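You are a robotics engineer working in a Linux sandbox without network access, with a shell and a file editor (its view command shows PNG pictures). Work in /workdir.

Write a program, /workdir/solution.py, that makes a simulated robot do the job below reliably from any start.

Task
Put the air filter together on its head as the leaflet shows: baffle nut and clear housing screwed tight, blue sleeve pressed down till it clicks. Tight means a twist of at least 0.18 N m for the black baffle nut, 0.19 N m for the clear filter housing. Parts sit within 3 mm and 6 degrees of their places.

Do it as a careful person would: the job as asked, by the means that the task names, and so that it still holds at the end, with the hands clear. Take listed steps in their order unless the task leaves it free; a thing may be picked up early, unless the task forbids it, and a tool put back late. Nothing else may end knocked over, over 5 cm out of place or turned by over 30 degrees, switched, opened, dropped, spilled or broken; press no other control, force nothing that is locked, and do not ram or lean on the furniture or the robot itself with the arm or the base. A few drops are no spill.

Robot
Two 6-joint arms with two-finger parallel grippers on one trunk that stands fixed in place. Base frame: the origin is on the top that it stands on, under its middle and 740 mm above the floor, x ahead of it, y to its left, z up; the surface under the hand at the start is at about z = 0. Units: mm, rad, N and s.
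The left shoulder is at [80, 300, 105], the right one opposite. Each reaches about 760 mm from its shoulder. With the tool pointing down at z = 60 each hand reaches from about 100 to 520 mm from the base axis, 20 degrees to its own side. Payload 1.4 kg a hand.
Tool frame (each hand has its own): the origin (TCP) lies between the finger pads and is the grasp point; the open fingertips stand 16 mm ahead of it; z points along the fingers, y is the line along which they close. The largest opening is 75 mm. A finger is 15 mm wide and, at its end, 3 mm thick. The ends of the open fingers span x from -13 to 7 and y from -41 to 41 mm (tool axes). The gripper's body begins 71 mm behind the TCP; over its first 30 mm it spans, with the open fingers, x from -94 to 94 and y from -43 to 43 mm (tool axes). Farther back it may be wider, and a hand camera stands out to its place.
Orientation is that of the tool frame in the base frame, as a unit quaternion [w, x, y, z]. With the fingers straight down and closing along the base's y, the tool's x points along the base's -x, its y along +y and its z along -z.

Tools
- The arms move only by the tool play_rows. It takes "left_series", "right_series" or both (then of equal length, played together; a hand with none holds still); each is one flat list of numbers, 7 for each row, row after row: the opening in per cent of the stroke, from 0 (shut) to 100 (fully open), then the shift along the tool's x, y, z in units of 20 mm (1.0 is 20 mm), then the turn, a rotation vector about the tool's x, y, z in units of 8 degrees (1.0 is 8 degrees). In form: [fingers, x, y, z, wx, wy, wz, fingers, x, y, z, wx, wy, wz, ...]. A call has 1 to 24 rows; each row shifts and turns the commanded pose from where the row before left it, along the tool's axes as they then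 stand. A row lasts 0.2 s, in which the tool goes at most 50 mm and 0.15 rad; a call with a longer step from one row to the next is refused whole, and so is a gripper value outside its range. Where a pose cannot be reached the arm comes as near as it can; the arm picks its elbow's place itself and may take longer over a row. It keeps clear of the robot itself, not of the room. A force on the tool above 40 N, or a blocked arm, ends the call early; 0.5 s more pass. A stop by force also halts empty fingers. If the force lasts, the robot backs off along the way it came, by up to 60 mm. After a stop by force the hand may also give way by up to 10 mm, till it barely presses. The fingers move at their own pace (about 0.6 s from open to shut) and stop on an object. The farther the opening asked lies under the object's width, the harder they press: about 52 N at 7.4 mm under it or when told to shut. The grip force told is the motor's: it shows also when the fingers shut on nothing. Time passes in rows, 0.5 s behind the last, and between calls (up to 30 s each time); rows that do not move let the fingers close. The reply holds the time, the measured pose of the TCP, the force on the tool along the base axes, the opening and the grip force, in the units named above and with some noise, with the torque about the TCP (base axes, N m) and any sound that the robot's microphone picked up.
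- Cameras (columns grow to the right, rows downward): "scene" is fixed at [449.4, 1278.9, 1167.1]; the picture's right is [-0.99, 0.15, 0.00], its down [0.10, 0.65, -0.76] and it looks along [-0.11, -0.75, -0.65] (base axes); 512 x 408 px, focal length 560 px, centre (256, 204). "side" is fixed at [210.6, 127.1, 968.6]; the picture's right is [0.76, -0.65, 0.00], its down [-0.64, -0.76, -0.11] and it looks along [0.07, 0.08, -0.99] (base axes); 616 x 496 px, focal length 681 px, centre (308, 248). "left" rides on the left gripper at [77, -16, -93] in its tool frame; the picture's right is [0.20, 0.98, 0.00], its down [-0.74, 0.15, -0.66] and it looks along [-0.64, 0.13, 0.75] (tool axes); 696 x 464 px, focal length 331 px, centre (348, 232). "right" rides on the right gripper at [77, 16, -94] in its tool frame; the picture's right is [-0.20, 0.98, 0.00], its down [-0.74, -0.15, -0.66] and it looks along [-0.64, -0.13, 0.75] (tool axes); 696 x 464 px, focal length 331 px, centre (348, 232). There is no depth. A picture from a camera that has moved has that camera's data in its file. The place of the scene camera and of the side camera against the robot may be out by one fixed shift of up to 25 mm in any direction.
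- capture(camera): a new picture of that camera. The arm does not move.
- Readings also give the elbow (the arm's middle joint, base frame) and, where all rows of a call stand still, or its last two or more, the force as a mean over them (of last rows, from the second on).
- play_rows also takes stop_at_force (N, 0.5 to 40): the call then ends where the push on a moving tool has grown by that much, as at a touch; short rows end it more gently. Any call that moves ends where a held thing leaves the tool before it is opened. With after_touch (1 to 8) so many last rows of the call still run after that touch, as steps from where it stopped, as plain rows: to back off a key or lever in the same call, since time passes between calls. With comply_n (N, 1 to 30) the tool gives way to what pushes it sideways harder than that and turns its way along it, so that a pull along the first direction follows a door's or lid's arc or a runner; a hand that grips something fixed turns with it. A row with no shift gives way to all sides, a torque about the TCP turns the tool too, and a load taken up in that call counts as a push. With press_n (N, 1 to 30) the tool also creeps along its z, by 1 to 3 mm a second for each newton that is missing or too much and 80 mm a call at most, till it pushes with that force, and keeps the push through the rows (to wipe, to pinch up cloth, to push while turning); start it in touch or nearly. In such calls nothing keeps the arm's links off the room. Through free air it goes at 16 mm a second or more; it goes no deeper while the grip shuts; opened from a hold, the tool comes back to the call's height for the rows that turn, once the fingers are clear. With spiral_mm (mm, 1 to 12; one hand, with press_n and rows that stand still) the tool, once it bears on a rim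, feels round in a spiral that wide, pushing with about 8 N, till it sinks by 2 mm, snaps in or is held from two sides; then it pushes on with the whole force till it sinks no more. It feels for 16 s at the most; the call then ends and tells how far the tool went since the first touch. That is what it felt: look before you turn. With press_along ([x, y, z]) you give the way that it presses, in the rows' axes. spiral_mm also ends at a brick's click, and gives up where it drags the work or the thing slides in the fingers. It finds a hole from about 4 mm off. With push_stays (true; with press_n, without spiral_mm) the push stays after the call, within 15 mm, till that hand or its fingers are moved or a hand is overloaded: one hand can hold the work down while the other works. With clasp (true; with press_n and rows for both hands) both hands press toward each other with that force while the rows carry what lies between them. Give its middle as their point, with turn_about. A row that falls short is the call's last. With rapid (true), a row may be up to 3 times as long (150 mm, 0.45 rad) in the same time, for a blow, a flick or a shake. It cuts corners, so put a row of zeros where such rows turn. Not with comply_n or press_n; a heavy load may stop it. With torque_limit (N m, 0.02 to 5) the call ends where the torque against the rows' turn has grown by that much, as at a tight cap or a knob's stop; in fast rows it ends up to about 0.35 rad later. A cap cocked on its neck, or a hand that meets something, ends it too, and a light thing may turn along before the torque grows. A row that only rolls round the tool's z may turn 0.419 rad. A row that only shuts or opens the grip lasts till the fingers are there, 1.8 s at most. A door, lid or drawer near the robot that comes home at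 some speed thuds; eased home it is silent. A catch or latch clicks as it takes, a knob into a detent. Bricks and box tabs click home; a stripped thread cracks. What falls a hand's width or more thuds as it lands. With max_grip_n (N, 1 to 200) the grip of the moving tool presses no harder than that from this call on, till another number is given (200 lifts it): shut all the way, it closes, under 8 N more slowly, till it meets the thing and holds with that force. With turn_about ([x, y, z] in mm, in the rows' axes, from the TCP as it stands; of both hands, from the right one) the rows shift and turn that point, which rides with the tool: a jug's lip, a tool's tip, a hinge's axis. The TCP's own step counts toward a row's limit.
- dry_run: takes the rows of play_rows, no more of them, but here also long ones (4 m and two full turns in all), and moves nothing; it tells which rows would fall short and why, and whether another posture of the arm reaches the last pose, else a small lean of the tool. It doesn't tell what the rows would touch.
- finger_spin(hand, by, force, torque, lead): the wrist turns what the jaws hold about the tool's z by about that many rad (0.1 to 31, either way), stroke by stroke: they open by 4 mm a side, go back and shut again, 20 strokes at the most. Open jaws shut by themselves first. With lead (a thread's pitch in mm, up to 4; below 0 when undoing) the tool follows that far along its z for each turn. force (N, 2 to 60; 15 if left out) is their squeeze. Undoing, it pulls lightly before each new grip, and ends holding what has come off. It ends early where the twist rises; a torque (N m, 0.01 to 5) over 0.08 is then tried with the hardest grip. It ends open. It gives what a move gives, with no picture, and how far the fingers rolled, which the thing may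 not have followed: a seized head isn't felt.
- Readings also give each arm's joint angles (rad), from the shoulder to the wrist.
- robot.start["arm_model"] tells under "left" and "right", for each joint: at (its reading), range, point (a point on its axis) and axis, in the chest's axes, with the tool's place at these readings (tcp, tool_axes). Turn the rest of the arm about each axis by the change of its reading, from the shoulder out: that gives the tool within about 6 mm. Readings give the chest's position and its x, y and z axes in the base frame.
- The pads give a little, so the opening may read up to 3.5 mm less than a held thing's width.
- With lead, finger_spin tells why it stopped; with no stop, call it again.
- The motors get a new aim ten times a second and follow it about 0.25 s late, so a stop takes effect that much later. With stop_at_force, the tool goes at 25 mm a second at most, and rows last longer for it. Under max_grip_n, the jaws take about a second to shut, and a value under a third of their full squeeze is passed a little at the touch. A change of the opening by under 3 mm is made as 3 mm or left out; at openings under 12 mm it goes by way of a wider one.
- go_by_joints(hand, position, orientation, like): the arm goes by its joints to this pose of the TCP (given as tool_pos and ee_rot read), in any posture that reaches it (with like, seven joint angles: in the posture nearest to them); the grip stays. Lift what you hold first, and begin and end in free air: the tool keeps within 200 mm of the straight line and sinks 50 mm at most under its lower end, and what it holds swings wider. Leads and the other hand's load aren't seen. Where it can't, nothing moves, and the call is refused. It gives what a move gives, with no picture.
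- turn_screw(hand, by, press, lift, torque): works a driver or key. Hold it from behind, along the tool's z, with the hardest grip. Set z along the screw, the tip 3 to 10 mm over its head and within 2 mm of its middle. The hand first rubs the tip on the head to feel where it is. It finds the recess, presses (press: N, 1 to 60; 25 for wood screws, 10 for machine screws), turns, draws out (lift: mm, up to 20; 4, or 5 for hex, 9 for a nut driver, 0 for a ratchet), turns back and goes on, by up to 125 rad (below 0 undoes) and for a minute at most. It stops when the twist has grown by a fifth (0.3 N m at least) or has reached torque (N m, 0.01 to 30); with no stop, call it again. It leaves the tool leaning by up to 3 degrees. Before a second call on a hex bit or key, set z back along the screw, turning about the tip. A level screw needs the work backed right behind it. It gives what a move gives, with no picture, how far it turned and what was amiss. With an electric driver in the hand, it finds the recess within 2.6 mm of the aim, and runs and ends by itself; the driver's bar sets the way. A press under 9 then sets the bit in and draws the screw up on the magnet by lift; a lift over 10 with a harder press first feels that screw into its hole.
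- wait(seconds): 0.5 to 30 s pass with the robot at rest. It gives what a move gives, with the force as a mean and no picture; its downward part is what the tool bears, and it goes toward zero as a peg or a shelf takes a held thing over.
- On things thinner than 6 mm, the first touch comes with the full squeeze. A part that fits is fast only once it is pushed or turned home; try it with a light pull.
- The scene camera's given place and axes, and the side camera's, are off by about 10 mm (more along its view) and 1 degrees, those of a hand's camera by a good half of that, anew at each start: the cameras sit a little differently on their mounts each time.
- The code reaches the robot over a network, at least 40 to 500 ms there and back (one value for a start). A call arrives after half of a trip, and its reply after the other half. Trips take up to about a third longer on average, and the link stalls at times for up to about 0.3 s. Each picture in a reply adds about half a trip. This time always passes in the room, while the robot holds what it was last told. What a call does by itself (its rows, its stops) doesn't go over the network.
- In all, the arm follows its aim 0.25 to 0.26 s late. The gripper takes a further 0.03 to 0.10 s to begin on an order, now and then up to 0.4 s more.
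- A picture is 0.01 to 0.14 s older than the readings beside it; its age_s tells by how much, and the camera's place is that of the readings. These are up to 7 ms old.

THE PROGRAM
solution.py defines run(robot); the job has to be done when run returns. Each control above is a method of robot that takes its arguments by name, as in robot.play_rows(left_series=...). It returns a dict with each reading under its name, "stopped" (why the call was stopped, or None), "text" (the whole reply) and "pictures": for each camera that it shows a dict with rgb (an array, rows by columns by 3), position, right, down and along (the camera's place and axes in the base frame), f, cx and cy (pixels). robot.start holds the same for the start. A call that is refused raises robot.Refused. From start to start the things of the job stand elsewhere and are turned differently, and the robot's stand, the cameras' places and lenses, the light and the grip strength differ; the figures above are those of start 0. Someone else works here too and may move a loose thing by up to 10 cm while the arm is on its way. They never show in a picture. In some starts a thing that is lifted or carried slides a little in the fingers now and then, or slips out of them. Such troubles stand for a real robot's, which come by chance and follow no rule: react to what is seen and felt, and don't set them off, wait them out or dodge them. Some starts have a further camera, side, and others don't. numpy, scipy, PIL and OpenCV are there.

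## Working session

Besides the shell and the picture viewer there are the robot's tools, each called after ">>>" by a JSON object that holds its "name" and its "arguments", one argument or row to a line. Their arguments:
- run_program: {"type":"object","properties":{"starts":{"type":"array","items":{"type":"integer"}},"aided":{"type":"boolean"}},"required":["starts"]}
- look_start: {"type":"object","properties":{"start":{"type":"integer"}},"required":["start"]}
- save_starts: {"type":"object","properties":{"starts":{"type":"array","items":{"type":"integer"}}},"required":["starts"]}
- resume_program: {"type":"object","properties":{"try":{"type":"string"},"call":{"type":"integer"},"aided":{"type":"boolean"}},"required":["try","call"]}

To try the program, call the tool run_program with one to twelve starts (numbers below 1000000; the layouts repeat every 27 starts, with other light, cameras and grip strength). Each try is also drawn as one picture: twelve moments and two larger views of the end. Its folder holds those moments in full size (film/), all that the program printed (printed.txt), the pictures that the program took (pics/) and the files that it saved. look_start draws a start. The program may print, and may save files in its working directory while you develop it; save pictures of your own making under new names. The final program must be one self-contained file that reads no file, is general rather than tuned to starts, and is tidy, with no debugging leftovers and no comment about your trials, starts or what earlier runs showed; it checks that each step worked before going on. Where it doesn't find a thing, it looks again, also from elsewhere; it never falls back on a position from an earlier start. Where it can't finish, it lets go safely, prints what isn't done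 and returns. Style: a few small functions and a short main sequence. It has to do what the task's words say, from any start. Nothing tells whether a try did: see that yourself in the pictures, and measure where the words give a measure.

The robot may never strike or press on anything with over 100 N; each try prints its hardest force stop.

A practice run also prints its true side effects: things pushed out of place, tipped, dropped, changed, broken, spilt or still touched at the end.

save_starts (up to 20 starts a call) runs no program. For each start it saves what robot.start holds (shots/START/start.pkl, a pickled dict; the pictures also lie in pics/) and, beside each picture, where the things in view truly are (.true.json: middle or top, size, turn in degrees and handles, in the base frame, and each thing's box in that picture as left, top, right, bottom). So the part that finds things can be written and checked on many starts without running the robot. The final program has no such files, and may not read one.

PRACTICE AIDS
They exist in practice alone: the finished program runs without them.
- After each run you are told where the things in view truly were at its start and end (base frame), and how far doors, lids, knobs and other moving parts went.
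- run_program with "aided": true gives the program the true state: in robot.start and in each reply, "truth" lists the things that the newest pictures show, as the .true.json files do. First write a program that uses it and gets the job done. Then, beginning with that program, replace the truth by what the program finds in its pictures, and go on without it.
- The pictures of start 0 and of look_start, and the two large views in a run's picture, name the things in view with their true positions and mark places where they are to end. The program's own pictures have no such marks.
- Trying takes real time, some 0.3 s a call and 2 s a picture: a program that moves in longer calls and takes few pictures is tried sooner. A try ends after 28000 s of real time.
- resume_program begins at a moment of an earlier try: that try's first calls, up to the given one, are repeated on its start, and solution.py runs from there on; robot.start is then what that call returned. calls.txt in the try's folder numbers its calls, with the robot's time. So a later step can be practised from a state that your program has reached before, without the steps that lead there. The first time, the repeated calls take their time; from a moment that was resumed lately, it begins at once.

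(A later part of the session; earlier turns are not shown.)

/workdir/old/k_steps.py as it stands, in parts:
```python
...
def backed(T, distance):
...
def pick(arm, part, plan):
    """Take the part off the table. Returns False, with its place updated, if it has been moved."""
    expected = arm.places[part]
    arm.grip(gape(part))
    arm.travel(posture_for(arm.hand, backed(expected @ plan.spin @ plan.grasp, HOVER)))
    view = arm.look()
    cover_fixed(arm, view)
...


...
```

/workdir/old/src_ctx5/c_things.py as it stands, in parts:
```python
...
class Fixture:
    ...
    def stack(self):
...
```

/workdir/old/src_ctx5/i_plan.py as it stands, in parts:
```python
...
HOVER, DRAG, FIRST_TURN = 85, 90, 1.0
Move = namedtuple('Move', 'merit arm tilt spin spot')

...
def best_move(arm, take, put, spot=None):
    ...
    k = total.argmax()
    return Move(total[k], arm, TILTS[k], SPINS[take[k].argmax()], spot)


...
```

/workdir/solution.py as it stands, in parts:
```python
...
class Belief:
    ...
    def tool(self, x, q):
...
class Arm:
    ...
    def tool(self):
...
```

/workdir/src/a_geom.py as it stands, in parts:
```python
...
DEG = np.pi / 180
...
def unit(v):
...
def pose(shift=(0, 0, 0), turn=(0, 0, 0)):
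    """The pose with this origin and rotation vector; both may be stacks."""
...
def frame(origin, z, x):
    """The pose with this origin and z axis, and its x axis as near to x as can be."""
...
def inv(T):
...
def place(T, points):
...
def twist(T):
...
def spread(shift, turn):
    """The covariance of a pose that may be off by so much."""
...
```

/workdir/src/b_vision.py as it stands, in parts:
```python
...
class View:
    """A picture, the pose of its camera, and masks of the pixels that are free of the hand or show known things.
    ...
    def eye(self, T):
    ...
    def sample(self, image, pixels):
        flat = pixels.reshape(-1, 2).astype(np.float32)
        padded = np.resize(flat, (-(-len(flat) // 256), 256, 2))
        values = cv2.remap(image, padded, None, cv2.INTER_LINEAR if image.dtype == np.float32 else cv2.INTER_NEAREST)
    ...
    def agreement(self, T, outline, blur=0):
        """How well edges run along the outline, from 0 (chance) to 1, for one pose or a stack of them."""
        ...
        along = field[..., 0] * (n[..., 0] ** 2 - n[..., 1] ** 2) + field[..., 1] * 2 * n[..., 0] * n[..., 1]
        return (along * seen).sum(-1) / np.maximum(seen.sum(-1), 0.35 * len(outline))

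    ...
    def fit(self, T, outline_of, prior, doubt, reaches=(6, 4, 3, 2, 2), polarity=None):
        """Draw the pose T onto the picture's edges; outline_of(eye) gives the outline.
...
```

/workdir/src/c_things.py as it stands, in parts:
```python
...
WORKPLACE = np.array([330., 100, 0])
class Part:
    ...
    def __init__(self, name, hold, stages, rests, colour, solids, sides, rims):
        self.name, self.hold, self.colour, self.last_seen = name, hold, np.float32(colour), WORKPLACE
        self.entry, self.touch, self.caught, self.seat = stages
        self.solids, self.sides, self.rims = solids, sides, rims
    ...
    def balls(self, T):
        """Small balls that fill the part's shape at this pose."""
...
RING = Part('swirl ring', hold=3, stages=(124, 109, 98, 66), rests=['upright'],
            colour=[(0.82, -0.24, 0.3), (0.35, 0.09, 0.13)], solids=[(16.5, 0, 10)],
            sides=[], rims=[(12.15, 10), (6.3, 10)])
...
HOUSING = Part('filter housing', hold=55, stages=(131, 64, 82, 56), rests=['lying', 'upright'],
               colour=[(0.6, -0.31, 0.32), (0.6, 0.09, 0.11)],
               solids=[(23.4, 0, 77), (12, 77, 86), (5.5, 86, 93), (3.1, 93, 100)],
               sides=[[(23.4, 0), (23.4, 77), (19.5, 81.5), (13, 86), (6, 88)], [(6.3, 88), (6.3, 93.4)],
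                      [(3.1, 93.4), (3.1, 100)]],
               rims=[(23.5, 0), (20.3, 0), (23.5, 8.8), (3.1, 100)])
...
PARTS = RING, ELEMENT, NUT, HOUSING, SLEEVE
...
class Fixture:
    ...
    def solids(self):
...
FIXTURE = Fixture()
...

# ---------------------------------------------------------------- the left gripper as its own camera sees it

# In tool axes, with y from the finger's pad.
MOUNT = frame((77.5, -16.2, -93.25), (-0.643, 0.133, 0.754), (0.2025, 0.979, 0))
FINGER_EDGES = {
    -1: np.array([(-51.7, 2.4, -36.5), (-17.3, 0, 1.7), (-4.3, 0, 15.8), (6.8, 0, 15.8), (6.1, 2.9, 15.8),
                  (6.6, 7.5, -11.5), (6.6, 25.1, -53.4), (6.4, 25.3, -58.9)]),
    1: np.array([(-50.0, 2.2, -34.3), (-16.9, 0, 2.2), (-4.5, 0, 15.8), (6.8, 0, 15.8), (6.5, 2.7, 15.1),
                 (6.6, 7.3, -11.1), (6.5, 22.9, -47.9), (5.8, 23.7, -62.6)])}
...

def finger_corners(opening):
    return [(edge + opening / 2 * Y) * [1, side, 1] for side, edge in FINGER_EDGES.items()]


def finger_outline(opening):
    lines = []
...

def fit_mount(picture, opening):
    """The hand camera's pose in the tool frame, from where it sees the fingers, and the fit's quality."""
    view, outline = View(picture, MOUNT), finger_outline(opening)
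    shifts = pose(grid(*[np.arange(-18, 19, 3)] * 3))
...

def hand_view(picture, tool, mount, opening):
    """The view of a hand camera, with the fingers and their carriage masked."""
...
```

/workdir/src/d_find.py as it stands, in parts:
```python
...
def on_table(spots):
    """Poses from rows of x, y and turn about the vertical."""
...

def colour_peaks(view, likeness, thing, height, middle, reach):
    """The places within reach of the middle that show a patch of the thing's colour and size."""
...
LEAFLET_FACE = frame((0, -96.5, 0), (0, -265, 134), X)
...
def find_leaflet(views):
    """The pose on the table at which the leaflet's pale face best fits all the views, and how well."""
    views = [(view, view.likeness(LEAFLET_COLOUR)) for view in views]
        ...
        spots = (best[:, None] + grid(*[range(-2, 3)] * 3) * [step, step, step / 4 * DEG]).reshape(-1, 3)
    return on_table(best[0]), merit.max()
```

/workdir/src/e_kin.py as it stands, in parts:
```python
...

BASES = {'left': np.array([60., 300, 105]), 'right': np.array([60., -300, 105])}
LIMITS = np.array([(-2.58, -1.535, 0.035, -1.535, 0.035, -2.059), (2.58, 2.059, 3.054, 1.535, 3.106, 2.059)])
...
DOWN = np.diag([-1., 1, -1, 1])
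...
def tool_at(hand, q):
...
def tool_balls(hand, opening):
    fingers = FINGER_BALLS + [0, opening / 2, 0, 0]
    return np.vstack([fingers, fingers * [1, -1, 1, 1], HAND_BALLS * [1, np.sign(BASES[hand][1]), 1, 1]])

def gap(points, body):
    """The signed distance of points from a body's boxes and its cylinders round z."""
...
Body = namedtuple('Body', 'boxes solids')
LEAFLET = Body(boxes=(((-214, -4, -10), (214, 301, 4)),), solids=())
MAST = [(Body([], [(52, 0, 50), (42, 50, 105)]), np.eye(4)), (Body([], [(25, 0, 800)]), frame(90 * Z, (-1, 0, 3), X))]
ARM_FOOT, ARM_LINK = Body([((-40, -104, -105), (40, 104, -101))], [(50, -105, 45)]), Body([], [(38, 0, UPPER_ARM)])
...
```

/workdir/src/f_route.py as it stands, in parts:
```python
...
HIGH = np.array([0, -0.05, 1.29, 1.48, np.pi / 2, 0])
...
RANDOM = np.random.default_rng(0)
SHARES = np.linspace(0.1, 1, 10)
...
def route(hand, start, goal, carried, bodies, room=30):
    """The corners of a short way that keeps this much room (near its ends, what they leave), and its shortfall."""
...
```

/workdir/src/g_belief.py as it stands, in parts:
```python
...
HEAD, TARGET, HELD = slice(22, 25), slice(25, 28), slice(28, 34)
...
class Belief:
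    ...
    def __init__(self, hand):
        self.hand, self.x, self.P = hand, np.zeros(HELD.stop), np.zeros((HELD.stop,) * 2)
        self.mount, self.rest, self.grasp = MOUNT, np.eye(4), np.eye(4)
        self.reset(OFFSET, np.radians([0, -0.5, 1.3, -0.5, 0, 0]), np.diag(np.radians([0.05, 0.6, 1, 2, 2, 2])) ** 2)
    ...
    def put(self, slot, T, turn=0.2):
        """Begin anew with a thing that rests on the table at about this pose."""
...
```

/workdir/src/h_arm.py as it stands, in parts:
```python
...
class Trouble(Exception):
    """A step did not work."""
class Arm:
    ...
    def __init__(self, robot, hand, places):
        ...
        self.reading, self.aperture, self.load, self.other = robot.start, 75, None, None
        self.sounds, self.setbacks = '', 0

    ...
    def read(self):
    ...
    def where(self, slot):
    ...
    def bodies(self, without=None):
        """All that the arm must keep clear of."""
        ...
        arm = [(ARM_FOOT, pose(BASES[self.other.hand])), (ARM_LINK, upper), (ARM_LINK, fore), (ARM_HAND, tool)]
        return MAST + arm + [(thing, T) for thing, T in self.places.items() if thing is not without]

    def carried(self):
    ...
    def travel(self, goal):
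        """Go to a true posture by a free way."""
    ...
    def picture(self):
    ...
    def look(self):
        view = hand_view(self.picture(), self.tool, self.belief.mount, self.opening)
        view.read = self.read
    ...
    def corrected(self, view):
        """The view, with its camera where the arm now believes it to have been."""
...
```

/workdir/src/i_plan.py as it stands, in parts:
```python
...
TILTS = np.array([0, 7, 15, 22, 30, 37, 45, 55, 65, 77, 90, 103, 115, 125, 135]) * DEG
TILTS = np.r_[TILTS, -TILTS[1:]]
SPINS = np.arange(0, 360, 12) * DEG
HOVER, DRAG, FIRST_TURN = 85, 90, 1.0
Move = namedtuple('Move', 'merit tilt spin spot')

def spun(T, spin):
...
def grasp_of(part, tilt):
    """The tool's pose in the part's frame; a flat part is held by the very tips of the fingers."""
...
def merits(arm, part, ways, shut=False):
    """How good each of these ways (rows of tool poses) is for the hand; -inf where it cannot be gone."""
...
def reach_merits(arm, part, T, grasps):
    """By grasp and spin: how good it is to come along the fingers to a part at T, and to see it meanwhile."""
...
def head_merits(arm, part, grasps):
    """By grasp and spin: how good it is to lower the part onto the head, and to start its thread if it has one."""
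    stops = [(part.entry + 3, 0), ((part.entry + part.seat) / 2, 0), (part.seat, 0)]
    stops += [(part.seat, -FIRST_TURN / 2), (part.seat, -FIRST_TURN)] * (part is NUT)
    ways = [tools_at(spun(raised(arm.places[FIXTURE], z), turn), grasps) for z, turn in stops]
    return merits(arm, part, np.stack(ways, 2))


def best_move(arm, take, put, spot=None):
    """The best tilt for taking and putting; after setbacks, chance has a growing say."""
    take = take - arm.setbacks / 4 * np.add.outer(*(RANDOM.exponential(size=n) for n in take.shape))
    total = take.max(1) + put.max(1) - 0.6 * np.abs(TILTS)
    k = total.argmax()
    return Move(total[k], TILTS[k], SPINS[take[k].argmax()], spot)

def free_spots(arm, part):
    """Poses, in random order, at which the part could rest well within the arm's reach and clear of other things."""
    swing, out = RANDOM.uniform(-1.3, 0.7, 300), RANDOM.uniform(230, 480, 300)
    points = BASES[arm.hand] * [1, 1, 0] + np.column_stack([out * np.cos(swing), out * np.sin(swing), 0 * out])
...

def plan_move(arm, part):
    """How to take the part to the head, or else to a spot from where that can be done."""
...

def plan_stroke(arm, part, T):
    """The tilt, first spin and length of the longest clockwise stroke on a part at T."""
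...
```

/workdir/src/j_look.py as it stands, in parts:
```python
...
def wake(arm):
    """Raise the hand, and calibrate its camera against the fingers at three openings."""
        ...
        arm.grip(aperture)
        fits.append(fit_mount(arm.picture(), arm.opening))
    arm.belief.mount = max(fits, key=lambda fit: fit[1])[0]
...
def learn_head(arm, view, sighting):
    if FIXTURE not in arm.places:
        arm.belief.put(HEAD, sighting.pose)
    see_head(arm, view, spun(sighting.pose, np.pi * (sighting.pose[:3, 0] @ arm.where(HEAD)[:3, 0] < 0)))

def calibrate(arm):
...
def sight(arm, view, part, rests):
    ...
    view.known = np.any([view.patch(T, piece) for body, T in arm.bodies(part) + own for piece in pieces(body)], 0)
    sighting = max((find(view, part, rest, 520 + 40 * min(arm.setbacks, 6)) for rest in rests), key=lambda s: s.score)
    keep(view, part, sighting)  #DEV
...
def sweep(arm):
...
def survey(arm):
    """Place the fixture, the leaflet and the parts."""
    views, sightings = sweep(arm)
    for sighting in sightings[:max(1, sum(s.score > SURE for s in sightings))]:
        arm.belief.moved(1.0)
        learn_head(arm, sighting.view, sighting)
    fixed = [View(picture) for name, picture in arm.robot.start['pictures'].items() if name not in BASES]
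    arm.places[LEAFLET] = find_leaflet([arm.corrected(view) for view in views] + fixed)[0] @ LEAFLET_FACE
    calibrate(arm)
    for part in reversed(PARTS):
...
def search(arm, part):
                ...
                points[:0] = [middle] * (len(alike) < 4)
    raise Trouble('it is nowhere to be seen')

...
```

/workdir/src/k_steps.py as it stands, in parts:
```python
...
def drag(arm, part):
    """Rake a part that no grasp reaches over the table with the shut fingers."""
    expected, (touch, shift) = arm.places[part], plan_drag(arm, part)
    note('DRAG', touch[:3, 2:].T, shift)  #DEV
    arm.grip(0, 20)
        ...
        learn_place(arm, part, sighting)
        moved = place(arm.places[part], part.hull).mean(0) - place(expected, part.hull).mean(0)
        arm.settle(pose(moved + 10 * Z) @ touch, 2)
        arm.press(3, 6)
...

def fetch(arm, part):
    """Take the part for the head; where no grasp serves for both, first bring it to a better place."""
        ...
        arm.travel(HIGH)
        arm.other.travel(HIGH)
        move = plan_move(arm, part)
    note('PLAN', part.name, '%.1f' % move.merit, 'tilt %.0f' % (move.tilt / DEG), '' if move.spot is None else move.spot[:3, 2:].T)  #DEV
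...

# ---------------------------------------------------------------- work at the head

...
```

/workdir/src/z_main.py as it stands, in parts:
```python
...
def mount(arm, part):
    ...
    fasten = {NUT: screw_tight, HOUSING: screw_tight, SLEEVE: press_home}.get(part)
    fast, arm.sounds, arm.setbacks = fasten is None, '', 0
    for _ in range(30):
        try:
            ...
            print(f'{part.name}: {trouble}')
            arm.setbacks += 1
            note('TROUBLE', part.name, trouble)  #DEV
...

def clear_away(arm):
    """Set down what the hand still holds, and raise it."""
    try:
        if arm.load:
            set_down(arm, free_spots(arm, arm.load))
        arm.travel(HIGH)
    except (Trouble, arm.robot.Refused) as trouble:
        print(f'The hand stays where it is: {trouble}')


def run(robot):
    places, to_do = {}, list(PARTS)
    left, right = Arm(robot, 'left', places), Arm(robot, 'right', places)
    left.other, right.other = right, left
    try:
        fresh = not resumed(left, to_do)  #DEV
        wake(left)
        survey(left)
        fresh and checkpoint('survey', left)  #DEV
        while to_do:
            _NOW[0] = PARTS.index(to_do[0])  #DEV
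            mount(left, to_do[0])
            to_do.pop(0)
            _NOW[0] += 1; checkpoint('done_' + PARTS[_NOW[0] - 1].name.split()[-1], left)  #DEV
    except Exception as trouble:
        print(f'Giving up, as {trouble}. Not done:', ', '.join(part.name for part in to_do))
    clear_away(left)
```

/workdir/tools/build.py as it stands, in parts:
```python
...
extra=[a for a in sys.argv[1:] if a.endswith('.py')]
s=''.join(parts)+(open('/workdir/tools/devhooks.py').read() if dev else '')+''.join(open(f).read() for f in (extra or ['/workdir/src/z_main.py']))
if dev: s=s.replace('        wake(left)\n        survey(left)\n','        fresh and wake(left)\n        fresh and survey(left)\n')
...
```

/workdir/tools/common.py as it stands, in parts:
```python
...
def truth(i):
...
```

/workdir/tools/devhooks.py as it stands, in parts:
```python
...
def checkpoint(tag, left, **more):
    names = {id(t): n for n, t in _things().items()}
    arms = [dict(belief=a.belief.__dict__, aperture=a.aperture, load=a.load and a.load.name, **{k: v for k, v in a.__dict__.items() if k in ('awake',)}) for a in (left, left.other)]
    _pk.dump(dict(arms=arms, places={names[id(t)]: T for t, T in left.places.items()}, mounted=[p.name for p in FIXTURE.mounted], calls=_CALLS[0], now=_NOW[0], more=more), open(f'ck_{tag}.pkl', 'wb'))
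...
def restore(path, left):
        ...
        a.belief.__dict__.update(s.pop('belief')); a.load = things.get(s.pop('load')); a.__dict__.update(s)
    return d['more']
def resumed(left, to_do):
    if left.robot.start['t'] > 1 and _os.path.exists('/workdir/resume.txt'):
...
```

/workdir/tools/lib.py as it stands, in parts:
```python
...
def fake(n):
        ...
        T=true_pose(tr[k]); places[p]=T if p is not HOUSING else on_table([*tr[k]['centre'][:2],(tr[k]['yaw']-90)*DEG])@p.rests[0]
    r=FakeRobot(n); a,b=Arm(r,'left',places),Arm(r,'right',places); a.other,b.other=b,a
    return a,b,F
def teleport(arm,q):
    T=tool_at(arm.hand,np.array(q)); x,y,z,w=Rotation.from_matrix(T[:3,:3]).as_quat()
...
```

```bash
cd /workdir; python3 - <<'EOF'
exec(open('/workdir/tools/edit.py').read())
# empty outlines
f='src/b_vision.py'
sub(f,"padded = np.resize(flat, (-(-len(flat) // 256), 256, 2))","padded = np.resize(flat, (len(flat) // 256 + 1, 256, 2))")
sub(f,"np.maximum(seen.sum(-1), 0.35 * len(outline))","np.maximum(seen.sum(-1), 0.35 * len(outline) + 1e-6)")
# both hands
f='src/c_things.py'
sub(f,"the left gripper as its own camera sees it","a gripper as its own camera sees it")
between(f,"# In tool axes, with y from","FINGER_EDGES = {","""# The right hand mirrors the left. FINGER_EDGES are the left one's, in tool axes, with y from the finger's pad.
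SIDES = {'left': 1, 'right': -1}
MOUNTS = {hand: frame((77.5, -16.2 * side, -93.25), (-0.643, 0.133 * side, 0.754), (0.2025 * side, 0.979, 0))
          for hand, side in SIDES.items()}
""")
sub(f,"""def finger_corners(opening):
    return [(edge + opening / 2 * Y) * [1, side, 1] for side, edge in FINGER_EDGES.items()]""",
"""def finger_corners(hand, opening):
    return [(edge + opening / 2 * Y) * [1, side * SIDES[hand], 1] for side, edge in FINGER_EDGES.items()]""")
sub(f,"def finger_outline(opening):","def finger_outline(hand, opening):")
sub(f,"finger_corners(opening):","finger_corners(hand, opening):",0)
sub(f,"def fit_mount(picture, opening):","def fit_mount(picture, hand, opening):")
sub(f,"View(picture, MOUNT), finger_outline(opening)","View(picture, MOUNTS[hand]), finger_outline(hand, opening)")
sub(f,"def hand_view(picture, tool, mount, opening):","def hand_view(picture, hand, tool, mount, opening):")
f='src/e_kin.py'
sub(f,"BASES = {'left': np.array([60., 300, 105]), 'right': np.array([60., -300, 105])}","BASES = {hand: np.array([60., 300 * side, 105]) for hand, side in SIDES.items()}")
sub(f,"[1, np.sign(BASES[hand][1]), 1, 1]","[1, SIDES[hand], 1, 1]")
sub('src/g_belief.py',"= MOUNT, np.eye(4)","= MOUNTS[hand], np.eye(4)")
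sub('src/h_arm.py',"hand_view(self.picture(), self.tool,","hand_view(self.picture(), self.hand, self.tool,")
sub('src/j_look.py',"fit_mount(arm.picture(), arm.opening)","fit_mount(arm.picture(), arm.hand, arm.opening)")
EOF
grep -n "MOUNT\b" src/*.py tools/lib.py tools/devhooks.py; cat > /tmp/t11.py <<'EOF'
exec(open('/workdir/tools/lib.py').read())
for n in range(0,27,2):
    s=start(n); out=[]
    for h in SIDES:
        m,q=fit_mount(s['pictures'][h],h,75); out.append('%s %.2f %s'%(h,q,twist(inv(MOUNTS[h])@m)/[1,1,1,DEG,DEG,DEG]))
    print(n,*out)
v=View(start(0)['pictures']['left']); e=np.zeros((0,3,3))
print(v.agreement(np.eye(4),e), v.agreement(pose(np.zeros((5,3))),e,1))
print(v.fit(np.eye(4),lambda eye:e,np.eye(4),spread(1,0.01))[2:])
EOF
python3 /tmp/t11.py
```

```text
0 left 0.96 [-1.97 -1.43 -4.37 -0.48  0.18 -0.32] right 0.46 [ 0.23  0.94 11.87  0.22  0.18  0.04]
2 left 0.92 [-0.17  1.29  9.6  -1.02 -0.35 -0.29] right 0.76 [-5.59  0.03 14.83  0.01  0.15  0.  ]
4 left 0.97 [-1.   -1.7  12.04 -0.13 -0.23  0.23] right 0.83 [-0.08  1.23  6.79  0.1  -0.04 -0.16]
6 left 0.92 [-0.97 -3.98 17.14 -0.19 -0.08  0.13] right 0.94 [ 0.74  4.09 -1.53 -0.46 -0.   -0.13]
8 left 0.98 [ 2.14 -7.53 -6.52 -0.18  0.55 -0.38] right 0.84 [-2.69 -1.08  3.93  0.57 -0.04 -0.07]
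10 left 0.77 [ 0.79 -0.68  0.88  0.08 -0.02  0.09] right 0.96 [ 1.34 -2.03  4.59  0.02 -0.15 -0.05]
12 left 0.89 [ 3.34 -2.98  1.91  0.13 -0.17 -0.35] right 0.77 [ 2.55  1.   -6.61  0.   -0.03  0.37]
14 left 0.87 [ 2.52 -2.15 -1.25 -0.06 -0.25 -0.41] right 0.97 [ -2.1    1.09 -13.45   0.26   0.12   0.4 ]
16 left 0.99 [-0.48  1.87 -5.42  0.15  0.01 -0.2 ] right 0.89 [-0.68 -3.6   3.5  -0.24 -0.41 -0.27]
18 left 0.99 [ 0.51 -3.5  -3.6   0.35 -0.13 -0.16] right 0.81 [-2.01 -0.55 -9.02  0.33 -0.05 -0.11]
20 left 0.98 [-5.77 -0.11 -0.94  0.03  0.25 -0.05] right 0.74 [-3.54 -0.44  6.19  0.31 -0.27  0.24]
22 left 0.96 [-0.12 -0.13 -5.75 -0.35 -0.    0.08] right 0.95 [-3.24 -4.35 -4.28 -0.42 -0.01  0.19]
24 left 0.98 [ 4.59 -2.23 -2.7  -0.22  0.08 -0.06] right 0.91 [-7.4   1.87  1.6  -0.32  0.06 -0.28]
26 left 0.96 [ 2.47 -1.89  1.08 -0.21  0.3   0.25] right 0.90 [ 1.56 -0.81  8.62  0.62  0.06 -0.08]
0.0 [0. 0. 0. 0. 0.]
(np.float32(0.0), 1)
```

```bash
cd /workdir; cat > /tmp/t12.py <<'EOF'
exec(open('/workdir/tools/lib.py').read())
for n in range(27):
    a,b,F=fake(n); teleport(a,HIGH); teleport(b,HIGH); p=a.places[F][:3,3]+30*Z; line=f'{n:2d}'
    for d,leans in ((270,(0,0.6)),(330,(0,0.8)),(400,(0,0.8))):
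        q=viewpoints(b,p,d,leans)
        if len(q):
            eyes=(tool_at('right',q)@b.belief.mount)[:,:3,3]
            lines=p+SHARES[:,None,None]*(eyes-p)
            ok=gap(place(inv(a.places[LEAFLET]),lines),LEAFLET).min(0)>40
            q2=q[ok]
            line+=f' | {len(q):3d} {len(q2):3d} '+(f'roll {q2[:,5].min():5.1f} {q2[:,5].max():5.1f}' if len(q2) else ' '*16)
        else: line+=' |   0'+' '*21
    print(line)
EOF
python3 /tmp/t12.py
```

```text
 0 | 187 187 roll  -2.0   2.0 | 117 117 roll  -2.0   2.0 |  58  58 roll  -2.0   1.9
 1 | 181 181 roll  -2.0   2.0 | 133 133 roll  -2.0   1.9 |  76  76 roll  -2.0   2.0
 2 | 142 142 roll  -2.0   2.0 | 120 120 roll  -2.0   1.9 |  56  56 roll  -2.0   2.0
 3 | 107 107 roll  -2.0   2.0 | 105 105 roll  -2.0   2.0 |  53  53 roll  -2.0   2.0
 4 |  90  90 roll  -2.0   2.0 | 110 110 roll  -2.0   2.0 |  75  75 roll  -2.0   1.9
 5 | 254 254 roll  -2.0   2.0 | 143 143 roll  -2.0   2.0 |  65  65 roll  -2.0   1.9
 6 | 109 109 roll  -2.0   2.0 |  94  94 roll  -2.0   2.0 |  62  62 roll  -2.0   2.0
 7 |  87  87 roll  -2.0   2.0 | 122 122 roll  -2.0   2.0 |  66  66 roll  -2.0   1.9
 8 | 208 208 roll  -2.0   1.9 | 164 164 roll  -2.0   2.0 |  87  87 roll  -2.0   2.0
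 9 | 107 107 roll  -2.0   2.0 | 112 112 roll  -2.0   1.9 |  84  84 roll  -1.9   2.0
10 | 122 122 roll  -2.0   2.0 | 133 133 roll  -2.0   1.9 |  63  63 roll  -2.0   2.0
11 |  98  98 roll  -2.0   2.0 | 115 115 roll  -1.9   2.0 |  67  67 roll  -2.0   2.0
12 |  87  87 roll  -2.0   2.0 |  96  96 roll  -2.0   2.0 |  62  62 roll  -2.0   1.9
13 | 240 240 roll  -2.0   2.0 | 152 152 roll  -2.0   2.0 |  70  70 roll  -2.0   2.0
14 | 183 183 roll  -2.0   2.0 | 143 143 roll  -2.0   2.0 |  64  64 roll  -1.9   2.0
15 |  40  40 roll  -2.0   2.0 |  91  91 roll  -2.0   2.0 |  56  56 roll  -2.0   1.9
16 | 128 128 roll  -2.0   2.0 | 127 127 roll  -2.0   2.0 |  61  61 roll  -1.9   2.0
17 | 101 101 roll  -2.0   2.0 |  91  91 roll  -2.0   2.0 |  57  57 roll  -1.9   1.9
18 |  93  93 roll  -2.0   2.0 | 114 114 roll  -2.0   2.0 |  63  63 roll  -2.0   2.0
19 |  85  85 roll  -2.0   1.9 | 105 105 roll  -2.0   1.9 |  54  54 roll  -2.0   2.0
20 |  88  88 roll  -2.0   1.9 |  92  92 roll  -2.0   1.9 |  61  61 roll  -2.0   2.0
21 | 234 234 roll  -2.0   2.0 | 144 144 roll  -2.0   1.9 |  68  68 roll  -2.0   1.9
22 | 224 224 roll  -2.0   2.0 | 146 146 roll  -2.0   2.0 |  62  62 roll  -2.0   2.0
23 |  48  48 roll  -1.9   1.9 |  82  82 roll  -1.9   2.0 |  50  50 roll  -1.9   1.9
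24 |  66  66 roll  -2.0   2.0 |  64  64 roll  -1.9   1.9 |  53  53 roll  -1.9   1.9
25 |  71  71 roll  -2.0   2.0 |  94  94 roll  -2.0   2.0 |  50  50 roll  -2.0   2.0
26 | 122 122 roll  -2.0   2.0 |  70  70 roll  -2.0   2.0 |  32  29 roll  -2.0   1.9
```

```bash
cd /workdir; python3 - <<'EOF'
exec(open('/workdir/tools/edit.py').read())
f='src/i_plan.py'
sub(f,"'merit tilt spin spot'","'merit arm tilt spin spot'")
sub(f,"return Move(total[k], TILTS[k],","return Move(total[k], arm, TILTS[k],")
sub(f,'''    """By grasp and spin: how good it is to lower the part onto the head, and to start its thread if it has one."""
''','''    """By grasp and spin: how good it is to see the held part, to lower it onto the head and to start its thread."""
    steep = unit((grasps @ arm.belief.mount)[:, :3, 3])[:, 2:]
    unseen = 20 * np.maximum(0.6 - steep, 0) * (not part.sides)
''')
sub(f,"    return merits(arm, part, np.stack(ways, 2))\n","    return merits(arm, part, np.stack(ways, 2)) - unseen\n")
between(f,"def plan_move(arm, part):","def plan_stroke(",'''def plan_move(taker, part, arm):
    """How the taker can bring the part to the head, or else to a spot from where the arm can."""
    grasps = grasp_of(part, TILTS)
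    take, head = reach_merits(taker, part, arm.places[part], grasps), head_merits(arm, part, grasps)
    best = best_move(taker, take, head if taker is arm else head - np.inf)
    for tried, spot in enumerate(free_spots(arm, part)[:120] if take.max() > -np.inf else ()):
        if best.merit > -9 - tried / 10:
            break
        first = best_move(taker, take, reach_merits(taker, part, spot, grasps), spot)
        second = best_move(arm, reach_merits(arm, part, spot, grasps), head)
        best = max(best, first._replace(merit=first.merit + second.merit), key=lambda move: move.merit)
    return best


def pulls(part, T):
    """Where shut fingers can set in, and their shift, to rake a part from behind or to roll a lying one from above."""
    middle, hull, r = middle_of(part, T) * [1, 1, 0], place(T, part.hull), part.radius
    rakes = [(middle + way * (((hull - middle) @ way).min() - 12) + 6 * Z, DRAG * way)
             for way in spun(np.eye(4), SPINS)[:, :3, 1]]
    rolls = [(middle - 0.4 * r * way + (2 * r + 3) * Z, 2 * r * way) for way in np.cross(T[:3, 2], [Z, -Z])]
    return np.array(rakes + rolls * int(T[2, 2] == 0)).swapaxes(0, 1)


def plan_drag(arm, part):
    """A pose of the shut fingers at the part, and the shift by which they pull it to a nearer or freer place."""
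    T, fingers = arm.places[part], tool_balls(arm.hand, 0)
    starts, shifts = pulls(part, T)
    lanes = middle_of(part, T) + shifts[:, None] * np.r_[0, SHARES][:, None]
    room = np.minimum.reduce([gap(place(inv(B), lanes), body) for body, B in arm.bodies(part)]) - part.radius
    far = np.linalg.norm((lanes[:, -1] - BASES[arm.hand])[:, :2], axis=1)
    gain = np.minimum(room[:, -1], 60) - np.maximum(far - 450, 0) + RANDOM.normal(0, 2 * arm.setbacks, len(far))
    leans = pose(turn=RANDOM.uniform((-1, -0.7, 0), (0.5, 0.7, 0), (600, 3)))
    hooks = backed(leans @ spun(DOWN, RANDOM.choice(4, 600) * np.pi / 2), 16)
    for k in [k for k in np.argsort(-gain) if room[k].min() >= min(5, room[k, 0])]:
        touches = frame(starts[k], Z, np.cross(shifts[k], Z)) @ hooks
        tools = pose([40 * Z, 0 * Z, shifts[k] / 2, shifts[k]]) @ touches[:, None]
        apart = (gap(place(inv(T) @ tools[:, :2], fingers[:, :3]), part) - fingers[:, 3]).min((1, 2)) > 1
        merit = np.where(apart, merits(arm, part, tools, shut=True), -np.inf)
        if merit.max() > -np.inf:
            return touches[merit.argmax()], shifts[k]
    raise Trouble('it cannot be reached')


''')
f='src/d_find.py'
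sub(f,"def colour_peaks(",'''def middle_of(part, T):
    return place(T, part.solids[0][2] / 2 * Z)


def colour_peaks(''')
f='src/e_kin.py'
sub(f,"MAST = [","WALL = Body([((-2000, 0, 0), (2000, 1000, 2000))], [])\nMAST = [")
f='src/h_arm.py'
sub(f,"self.sounds, self.setbacks = '', 0","self.walls, self.sounds, self.setbacks = [], '', 0")
sub(f,"return MAST + arm + [","return MAST + self.walls + arm + [")
f='src/j_look.py'
sub(f,"""    if FIXTURE not in arm.places:
        arm.belief.put(HEAD, sighting.pose)
""","")
sub(f,"""    views, sightings = sweep(arm)
""","""    views, sightings = sweep(arm)
    arm.belief.put(HEAD, sightings[0].pose)
""")
sub(f,"""    arm.places[LEAFLET] = find_leaflet([arm.corrected(view) for view in views] + fixed)[0] @ LEAFLET_FACE
""","""    stand = find_leaflet([arm.corrected(view) for view in views] + fixed)
    arm.places[LEAFLET] = stand @ LEAFLET_FACE
    arm.other.walls = [(WALL, stand @ pose(max(200, place(inv(stand), BASES[arm.other.hand])[1] + 110) * Y))]
""")
sub(f,'''"""Place the fixture, the leaflet and the parts."""''','''"""Place the fixture, the parts and the leaflet, and the wall behind that, which the other arm stands near."""''')
sub(f,"""    raise Trouble('it is nowhere to be seen')""","""    arm.other.travel(HIGH)
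    raise Trouble('it is nowhere to be seen')""")
f='src/d_find.py'
sub(f,"best fits all the views, and how well.","best fits all the views.")
sub(f,"return on_table(best[0]), merit.max()","return on_table(best[0])")
f='src/k_steps.py'
sub(f,"""        moved = place(arm.places[part], part.hull).mean(0) - place(expected, part.hull).mean(0)
""","""        moved = middle_of(part, arm.places[part]) - middle_of(part, expected)
""")
sub(f,"Rake a part that no grasp reaches over the table with the shut fingers.","Pull a part that no grasp reaches over the table with the shut fingers.")
between(f,"def fetch(arm, part):","# ---------------------------------------------------------------- work at the head",'''def clear_away(arm):
    """Set down what the hand still holds, and raise it."""
    try:
        if arm.load:
            set_down(arm, free_spots(arm, arm.load))
        arm.travel(HIGH)
    except (Trouble, arm.robot.Refused) as trouble:
        print(f'The {arm.hand} hand stays where it is: {trouble}')


def make_move(move, part):
    pick(move.arm, part, move.tilt, move.spin)
    if move.spot is not None:
        set_down(move.arm, [move.spot] + free_spots(move.arm, part))


def hand_over(move, part):
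    """Let the idle arm calibrate itself, make the move and get out of the way again."""
    try:
        wake(move.arm)
        move.arm.belief.put(HEAD, move.arm.places[FIXTURE])
        calibrate(move.arm)
        make_move(move, part)
    finally:
        clear_away(move.arm)


def fetch(arm, part):
    """Take the part for the head; where no grasp serves for both, first bring it to a better place."""
    move = plan_move(arm, part, arm)
    if move.merit == -np.inf:
        arm.travel(HIGH)
        arm.other.travel(HIGH)
        move = plan_move(arm, part, arm)
    if move.merit == -np.inf:
        move = plan_move(arm.other, part, arm)
    note('PLAN', move.arm.hand, part.name, '%.1f' % move.merit, 'tilt %.0f' % (move.tilt / DEG), '' if move.spot is None else move.spot[:3, 2:].T)  #DEV
    if move.merit == -np.inf:
        drag(arm, part)
    elif move.arm is arm:
        make_move(move, part)
    else:
        hand_over(move, part)


''')
sub(f,"""    expected, (touch, shift) = arm.places[part], plan_drag(arm, part)
""","""    expected = arm.places[part]
    try:
        touch, shift = plan_drag(arm, part)
""") if 0 else None
between('src/z_main.py',"def clear_away(arm):","def run(robot):","")
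EOF
sed -n '/^def drag/,/^def clear_away/p' src/k_steps.py
```

```text
def drag(arm, part):
    """Pull a part that no grasp reaches over the table with the shut fingers."""
    expected, (touch, shift) = arm.places[part], plan_drag(arm, part)
    note('DRAG', touch[:3, 2:].T, shift)  #DEV
    arm.grip(0, 20)
    arm.travel(posture_for(arm.hand, raised(touch, 40)))
    sighting = confirm(arm.look(), part, expected)
    note('  confirm %.2f' % sighting.score, sighting.pose[:3, 3]); keep(sighting.view, part, sighting)  #DEV
    if sighting.score > 0.5:
        learn_place(arm, part, sighting)
        moved = middle_of(part, arm.places[part]) - middle_of(part, expected)
        arm.settle(pose(moved + 10 * Z) @ touch, 2)
        arm.press(3, 6)
        arm.follow(posture_for(arm.hand, pose(np.outer(SHARES, shift)) @ arm.tool), 8, **arm.pressing(3))
        arm.slide(raised(arm.tool, 50))
        part.last_seen = part.last_seen + shift


def clear_away(arm):
```

```bash
cd /workdir; python3 - <<'EOF'
exec(open('/workdir/tools/edit.py').read())
f='src/k_steps.py'
sub(f,"""    if move.merit == -np.inf:
        drag(arm, part)
""","""    if move.merit == -np.inf:
        try:
            drag(arm, part)
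        finally:
            del arm.places[part]
""")
f='src/i_plan.py'
sub(f,"def best_move(arm, take, put, spot=None):","def best_move(arm, part, take, put, spot=None):")
sub(f,"take - arm.setbacks / 4","take - part.setbacks / 4")
sub(f,"best_move(taker, take,","best_move(taker, part, take,",0)
sub(f,"best_move(arm, reach_merits(","best_move(arm, part, reach_merits(")
sub(f,"2 * arm.setbacks","2 * part.setbacks")
sub(f,"RANDOM.uniform(-1.3, 0.7, 300),","RANDOM.uniform(-1.3, 0.7, 300) * SIDES[arm.hand],")
sub('src/j_look.py',"min(arm.setbacks, 6)","min(part.setbacks, 6)")
sub('src/h_arm.py',"self.walls, self.sounds, self.setbacks = [], '', 0","self.walls, self.sounds = [], ''")
sub('src/c_things.py',"""        self.name, self.hold, self.colour, self.last_seen = name, hold, np.float32(colour), WORKPLACE
""","""        self.name, self.hold, self.colour = name, hold, np.float32(colour)
        self.last_seen, self.setbacks = WORKPLACE, 0
""")
f='src/z_main.py'
sub(f,"fast, arm.sounds, arm.setbacks = fasten is None, '', 0","fast, arm.sounds = fasten is None, ''")
sub(f,"arm.setbacks += 1","part.setbacks += 1")
sub('tools/devhooks.py',"if k in ('awake',)","if k in ('walls',)")
sub('tools/devhooks.py',"    return d['more']\n","""    stand = left.places[LEAFLET] @ inv(LEAFLET_FACE); left.other.walls = [(WALL, stand @ pose(max(200, place(inv(stand), BASES['right'])[1] + 110) * Y))]
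    return d['more']
""")
sub('tools/devhooks.py',"if k in ('walls',)","if k in ('awake',)")
sub('tools/lib.py',"a.other,b.other=b,a\n","""a.other,b.other=b,a
    stand=places[LEAFLET]@inv(LEAFLET_FACE); b.walls=[(WALL, stand @ pose(max(200, place(inv(stand), BASES['right'])[1] + 110) * Y))]
""")
EOF
grep -n "setbacks" src/*.py; sed -i 's/plan_move(a,part)/plan_move(a,part,a)/g' /tmp/t1.py; timeout 400 python3 /tmp/t1.py "range(27)" | cut -c1-60; cat > /tmp/t13.py <<'EOF'
exec(open('/workdir/tools/lib.py').read())
import time
for n in (6,21,26):
    a,b,F=fake(n); teleport(a,HIGH); teleport(b,HIGH)
    for p in PARTS[:3]: del a.places[p]
    print('layout',n, 'route to HIGH', route('right',fake(n)[1].posture,HIGH,b.carried(),b.bodies())[1])
    for x in (420,320,220,120):
        line=''
        for y in (-100,-200,-300,-400):
            for yaw in (0,130):
                a.places[HOUSING]=on_table([x,y,yaw*DEG])@HOUSING.rests[0]
                if min(gap(place(inv(B),HOUSING.balls(a.places[HOUSING])[:,:3]),body).min() for body,B in b.bodies(HOUSING)+[(ARM_FOOT,pose(BASES['right']))])<4: line+='   x  '; continue
                m=plan_move(a,HOUSING,a)
                if m.merit==-np.inf: m=plan_move(b,HOUSING,a)
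                line+=' %s%4.0f'%(m.arm.hand[0],m.merit)
            line+=' |'
        print(x,line,flush=True)
EOF
timeout 170 python3 /tmp/t13.py
```

```text
src/c_things.py:16:        self.last_seen, self.setbacks = WORKPLACE, 0
src/i_plan.py:70:    """The best tilt for taking and putting; after setbacks, chance has a growing say."""
src/i_plan.py:71:    take = take - part.setbacks / 4 * np.add.outer(*(RANDOM.exponential(size=n) for n in take.shape))
src/i_plan.py:117:    gain = np.minimum(room[:, -1], 60) - np.maximum(far - 450, 0) + RANDOM.normal(0, 2 * part.setbacks, len(far))
src/j_look.py:69:    sighting = max((find(view, part, rest, 520 + 40 * min(part.setbacks, 6)) for rest in rests), key=lambda s: s.score)
src/z_main.py:25:            part.setbacks += 1
 0 |  -3.2    7      |  -2.7    7      |  -2.5    7      (-7
 1 |  -3.2    7      |  -2.6    7      |  -2.6    7      (-7
 2 |  -3.3    7      |  -2.6   15      |  -2.6    7      (0,
 3 |  -3.9  -22      |  -2.6   15      |  -2.6   15      (0,
 4 |  -3.3    7      |  -2.5   15      |  -2.7   22      (0,
 5 |  -3.8  -22      |  -3.2    7      |  -3.7   22      (0,
 6 |  -3.6    7      |  -2.5   15      |  -2.6   15      (0,
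 7 |  -3.3    7      |  -2.5   15      |  -2.6   15      (0,
 8 |  -3.3    7      |  -2.5   15      |  -2.6    7      (0,
 9 |  -3.3    7      |  -2.6   15      |  -2.6   15      (0,
10 |  -3.2    7      |  -2.5    7      |  -2.6    7      (0,
11 |  -3.3   15      |  -2.9    7      |  -2.7   22      (0,
12 |  -3.3   15      |  -2.5   15      |  -2.6   15      (0,
13 |  -3.3   15      |  -2.5   15      |  -2.6    7      (0,
14 |  -3.3    7      |  -2.6   15      |  -2.6    7      (0,
15 |  -3.3    7      |  -2.5   15      |  -3.9   -7      (0,
16 |  -3.3   15      |  -2.6   15      |  -2.6   15      (0,
17 |  -3.6   15      |  -2.5    7      |  -2.5    7      (0,
18 |  -3.3    7      |  -2.5   15      |  -2.6   15      (0,
19 |  -4.3  -30      |  -2.5   15      |  -2.6   15      (0,
20 |  -3.3   15      |  -2.6   15      |  -2.6   15      (0,
21 |  -3.3    7      |  -2.5    7      |  -2.5    7      (-7
22 |  -3.3    7      |  -2.5   15      |  -2.7   15      (0,
23 |  -3.3    7      |  -2.5   15      |  -2.5    7      (0,
24 |  -3.3   15      |  -2.5   15      |  -2.7   22      (0,
25 |  -3.3    7      |  -2.5   15      |  -2.6   15      (0,
26 |  -3.8   15      |  -2.7   22      |  -inf    0 R     (3
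layout 6 route to HIGH 0.0
420    x     x   | r-inf r-inf | r  -7 r-inf | r-inf   x   |
320    x     x   |   x     x   | r  -7 l  -6 | r  -6 r  -7 |
220  l  -4 l  -3 | l  -9 l  -3 | r  -8 l  -3 | r  -6 r  -6 |
120  l  -4 l  -7 |   x   l  -4 |   x     x   |   x     x   |
layout 21 route to HIGH 0.0
420  l  -9 l  -3 | l -10 l  -3 | r  -6 r  -5 | r  -6 r  -5 |
320  l  -5 l  -3 | l  -8 l  -3 | r  -6 l  -4 | r  -6 r  -5 |
220  l  -4 l  -3 | l  -5 l  -3 | r  -8 l  -3 | r  -6 r  -6 |
120  l  -4 l  -7 |   x   l  -4 |   x     x   |   x     x   |
layout 26 route to HIGH 0.0
420    x     x   | r-inf r-inf | r  -7 r  -8 | r  -7 r  -8 |
320    x     x   | r  -8 r -10 | r  -6 r  -9 | r  -6 r  -9 |
220  l  -7 l  -3 | l  -9 l  -4 | r  -8 l  -3 | r  -9 r  -7 |
120  l  -5 l  -8 |   x   l  -4 |   x     x   |   x     x   |
```

```bash
cd /workdir; python3 - <<'EOF'
exec(open('/workdir/tools/lib.py').read())
g=grasp_of(RING,TILTS); s=unit((g@MOUNTS['left'])[:,:3,3])[:,2]
print({round(t/DEG):round(v,2) for t,v in zip(TILTS,s) if abs(t)<1.2})
print(truth(26)['black baffle nut'])
EOF
grep -h -E "PLAN baffle|DRAG" runs/*start{26,107,269,296}/log.txt | head; grep -h "PLAN swirl" runs/0[23]*/log.txt | awk '{print $6}' | sort | uniq -c
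```

```text
{0: np.float64(0.82), 7: np.float64(0.75), 15: np.float64(0.66), 22: np.float64(0.57), 30: np.float64(0.45), 37: np.float64(0.34), 45: np.float64(0.22), 55: np.float64(0.05), 65: np.float64(-0.12), -7: np.float64(0.88), -15: np.float64(0.93), -22: np.float64(0.97), -30: np.float64(0.99), -37: np.float64(0.99), -45: np.float64(0.98), -55: np.float64(0.94), -65: np.float64(0.88)}
{'name': 'black baffle nut', 'centre': [692.0, 67.0, 6.0], 'size': [32.0, 30.0, 12.0], 'yaw': -105.0, 'tilt': 0, 'foot_top_z': [0.0, 12.0], 'box': [58, 304, 82, 321]}
PLAN baffle nut -inf tilt 0 
DRAG [[  0.7   -0.07  -0.71]
PLAN baffle nut -inf tilt 0 
DRAG [[  0.7   -0.07  -0.71]
PLAN baffle nut -inf tilt 0 
DRAG [[  0.7   -0.07  -0.71]
PLAN baffle nut -inf tilt 0 
DRAG [[  0.7   -0.07  -0.71]
PLAN baffle nut -inf tilt 0 
DRAG [[  0.7   -0.07  -0.71]
      2 -30
      3 0
     15 15
      7 22
      2 30
      4 37
     22 7
     72 tiltgrep: runs/*start26/log.txt: No such file or directory
grep: runs/*start107/log.txt: No such file or directory
```

```bash
cd /workdir; cat old/resume_ctx7.txt > resume.txt; cat >> resume.txt <<'EOF'

/workdir/runs/038_start1005/ck_done_nut.pkl
del left.places[HOUSING]; HOUSING.last_seen = left.tool[:3, 3]; left.aperture = 0; del to_do[1:] #t=363
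EOF
cat -A resume.txt | cut -c1-70; python3 tools/build.py; sed -i 's/for _ in range(30):/for _ in range(16):/' solution.py
```

```text
/workdir/runs/030_start282/ck_done_ring.pkl$
del left.places[ELEMENT]; ELEMENT.last_seen = left.tool[:3, 3]; left.a
$
/workdir/runs/030_start284/ck_done_ring.pkl$
del left.places[ELEMENT]; ELEMENT.last_seen = left.tool[:3, 3]; left.a
$
/workdir/runs/030_start289/ck_done_nut.pkl$
del left.places[HOUSING]; HOUSING.last_seen = left.tool[:3, 3]; left.a
$
/workdir/runs/038_start1005/ck_done_nut.pkl$
del left.places[HOUSING]; HOUSING.last_seen = left.tool[:3, 3]; left.a
1649 lines
```

>>> {"name": "resume_program", "arguments": {
  "try": "037_start1005",
  "call": 201,
  "aided": true
}}

```text
start 1005: the program ran to its end; ended at 830 s after 313 calls; force stops 1, the hardest at 40 N; side effects: none; picture: runs/041_start1005/film.png
truly, at the start (base frame, mm): white swirl ring middle [300.0, 233.0, 5.0], turned 139.0 degrees; bronze filter element middle [333.0, 281.0, 16.0], turned 113.0 degrees; black baffle nut middle [514.0, 319.0, 6.0], turned -82.0 degrees; clear filter housing middle [107.0, -87.0, 23.0], turned -31.0 degrees; blue guard sleeve middle [409.0, 342.0, 31.0], turned -46.0 degrees; filter leaflet middle [502.0, -85.0, 133.0], turned -135.0 degrees
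truly, at the end (base frame, mm): white swirl ring middle [358.0, 158.0, 71.0], turned 114.0 degrees; bronze filter element middle [358.0, 157.0, 92.0], turned 86.0 degrees; black baffle nut middle [359.0, 158.0, 114.0], turned 78.0 degrees; clear filter housing middle [359.0, 158.0, 111.0], turned -177.0 degrees; blue guard sleeve middle [409.0, 342.0, 31.0], turned -46.0 degrees; filter leaflet middle [502.0, -85.0, 133.0], turned -135.0 degrees
filter housing: it slipped out of the fingers
filter housing: it is nowhere to be seen
filter housing: it is nowhere to be seen
filter housing: it is nowhere to be seen
filter housing: it stands elsewhere
filter housing: the arm was stopped on its way
filter housing: the hand met something
The right hand stays where it is: the arm was stopped on its way
filter housing: the hand met something
filter housing: the arm was stopped on its way
filter housing: it is no longer in its place
Giving up, as the filter housing could not be mounted. Not done: filter housing
```

>>> {"name": "resume_program", "arguments": {
  "try": "030_start284",
  "call": 102,
  "aided": true
}}

```text
start 284: the program ran to its end; ended at 369 s after 99 calls; force stops 0; side effects: none; picture: runs/042_start284/film.png
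truly, at the start (base frame, mm): white swirl ring middle [364.0, 19.0, 5.0], turned -35.0 degrees; bronze filter element middle [442.0, 55.0, 16.0], turned 155.0 degrees; black baffle nut middle [215.0, 200.0, 6.0], turned -55.0 degrees; clear filter housing middle [285.0, -49.0, 23.0], turned 116.0 degrees; blue guard sleeve middle [518.0, 225.0, 31.0], turned 136.0 degrees; filter leaflet middle [471.0, -154.0, 133.0], turned -129.0 degrees; green pane middle [737.0, 571.0, 21.0], turned -135.0 degrees
truly, at the end (base frame, mm): 
filter element: it is no longer in its place
filter element: it is no longer in its place
Giving up, as the filter element could not be mounted. Not done: filter element
```

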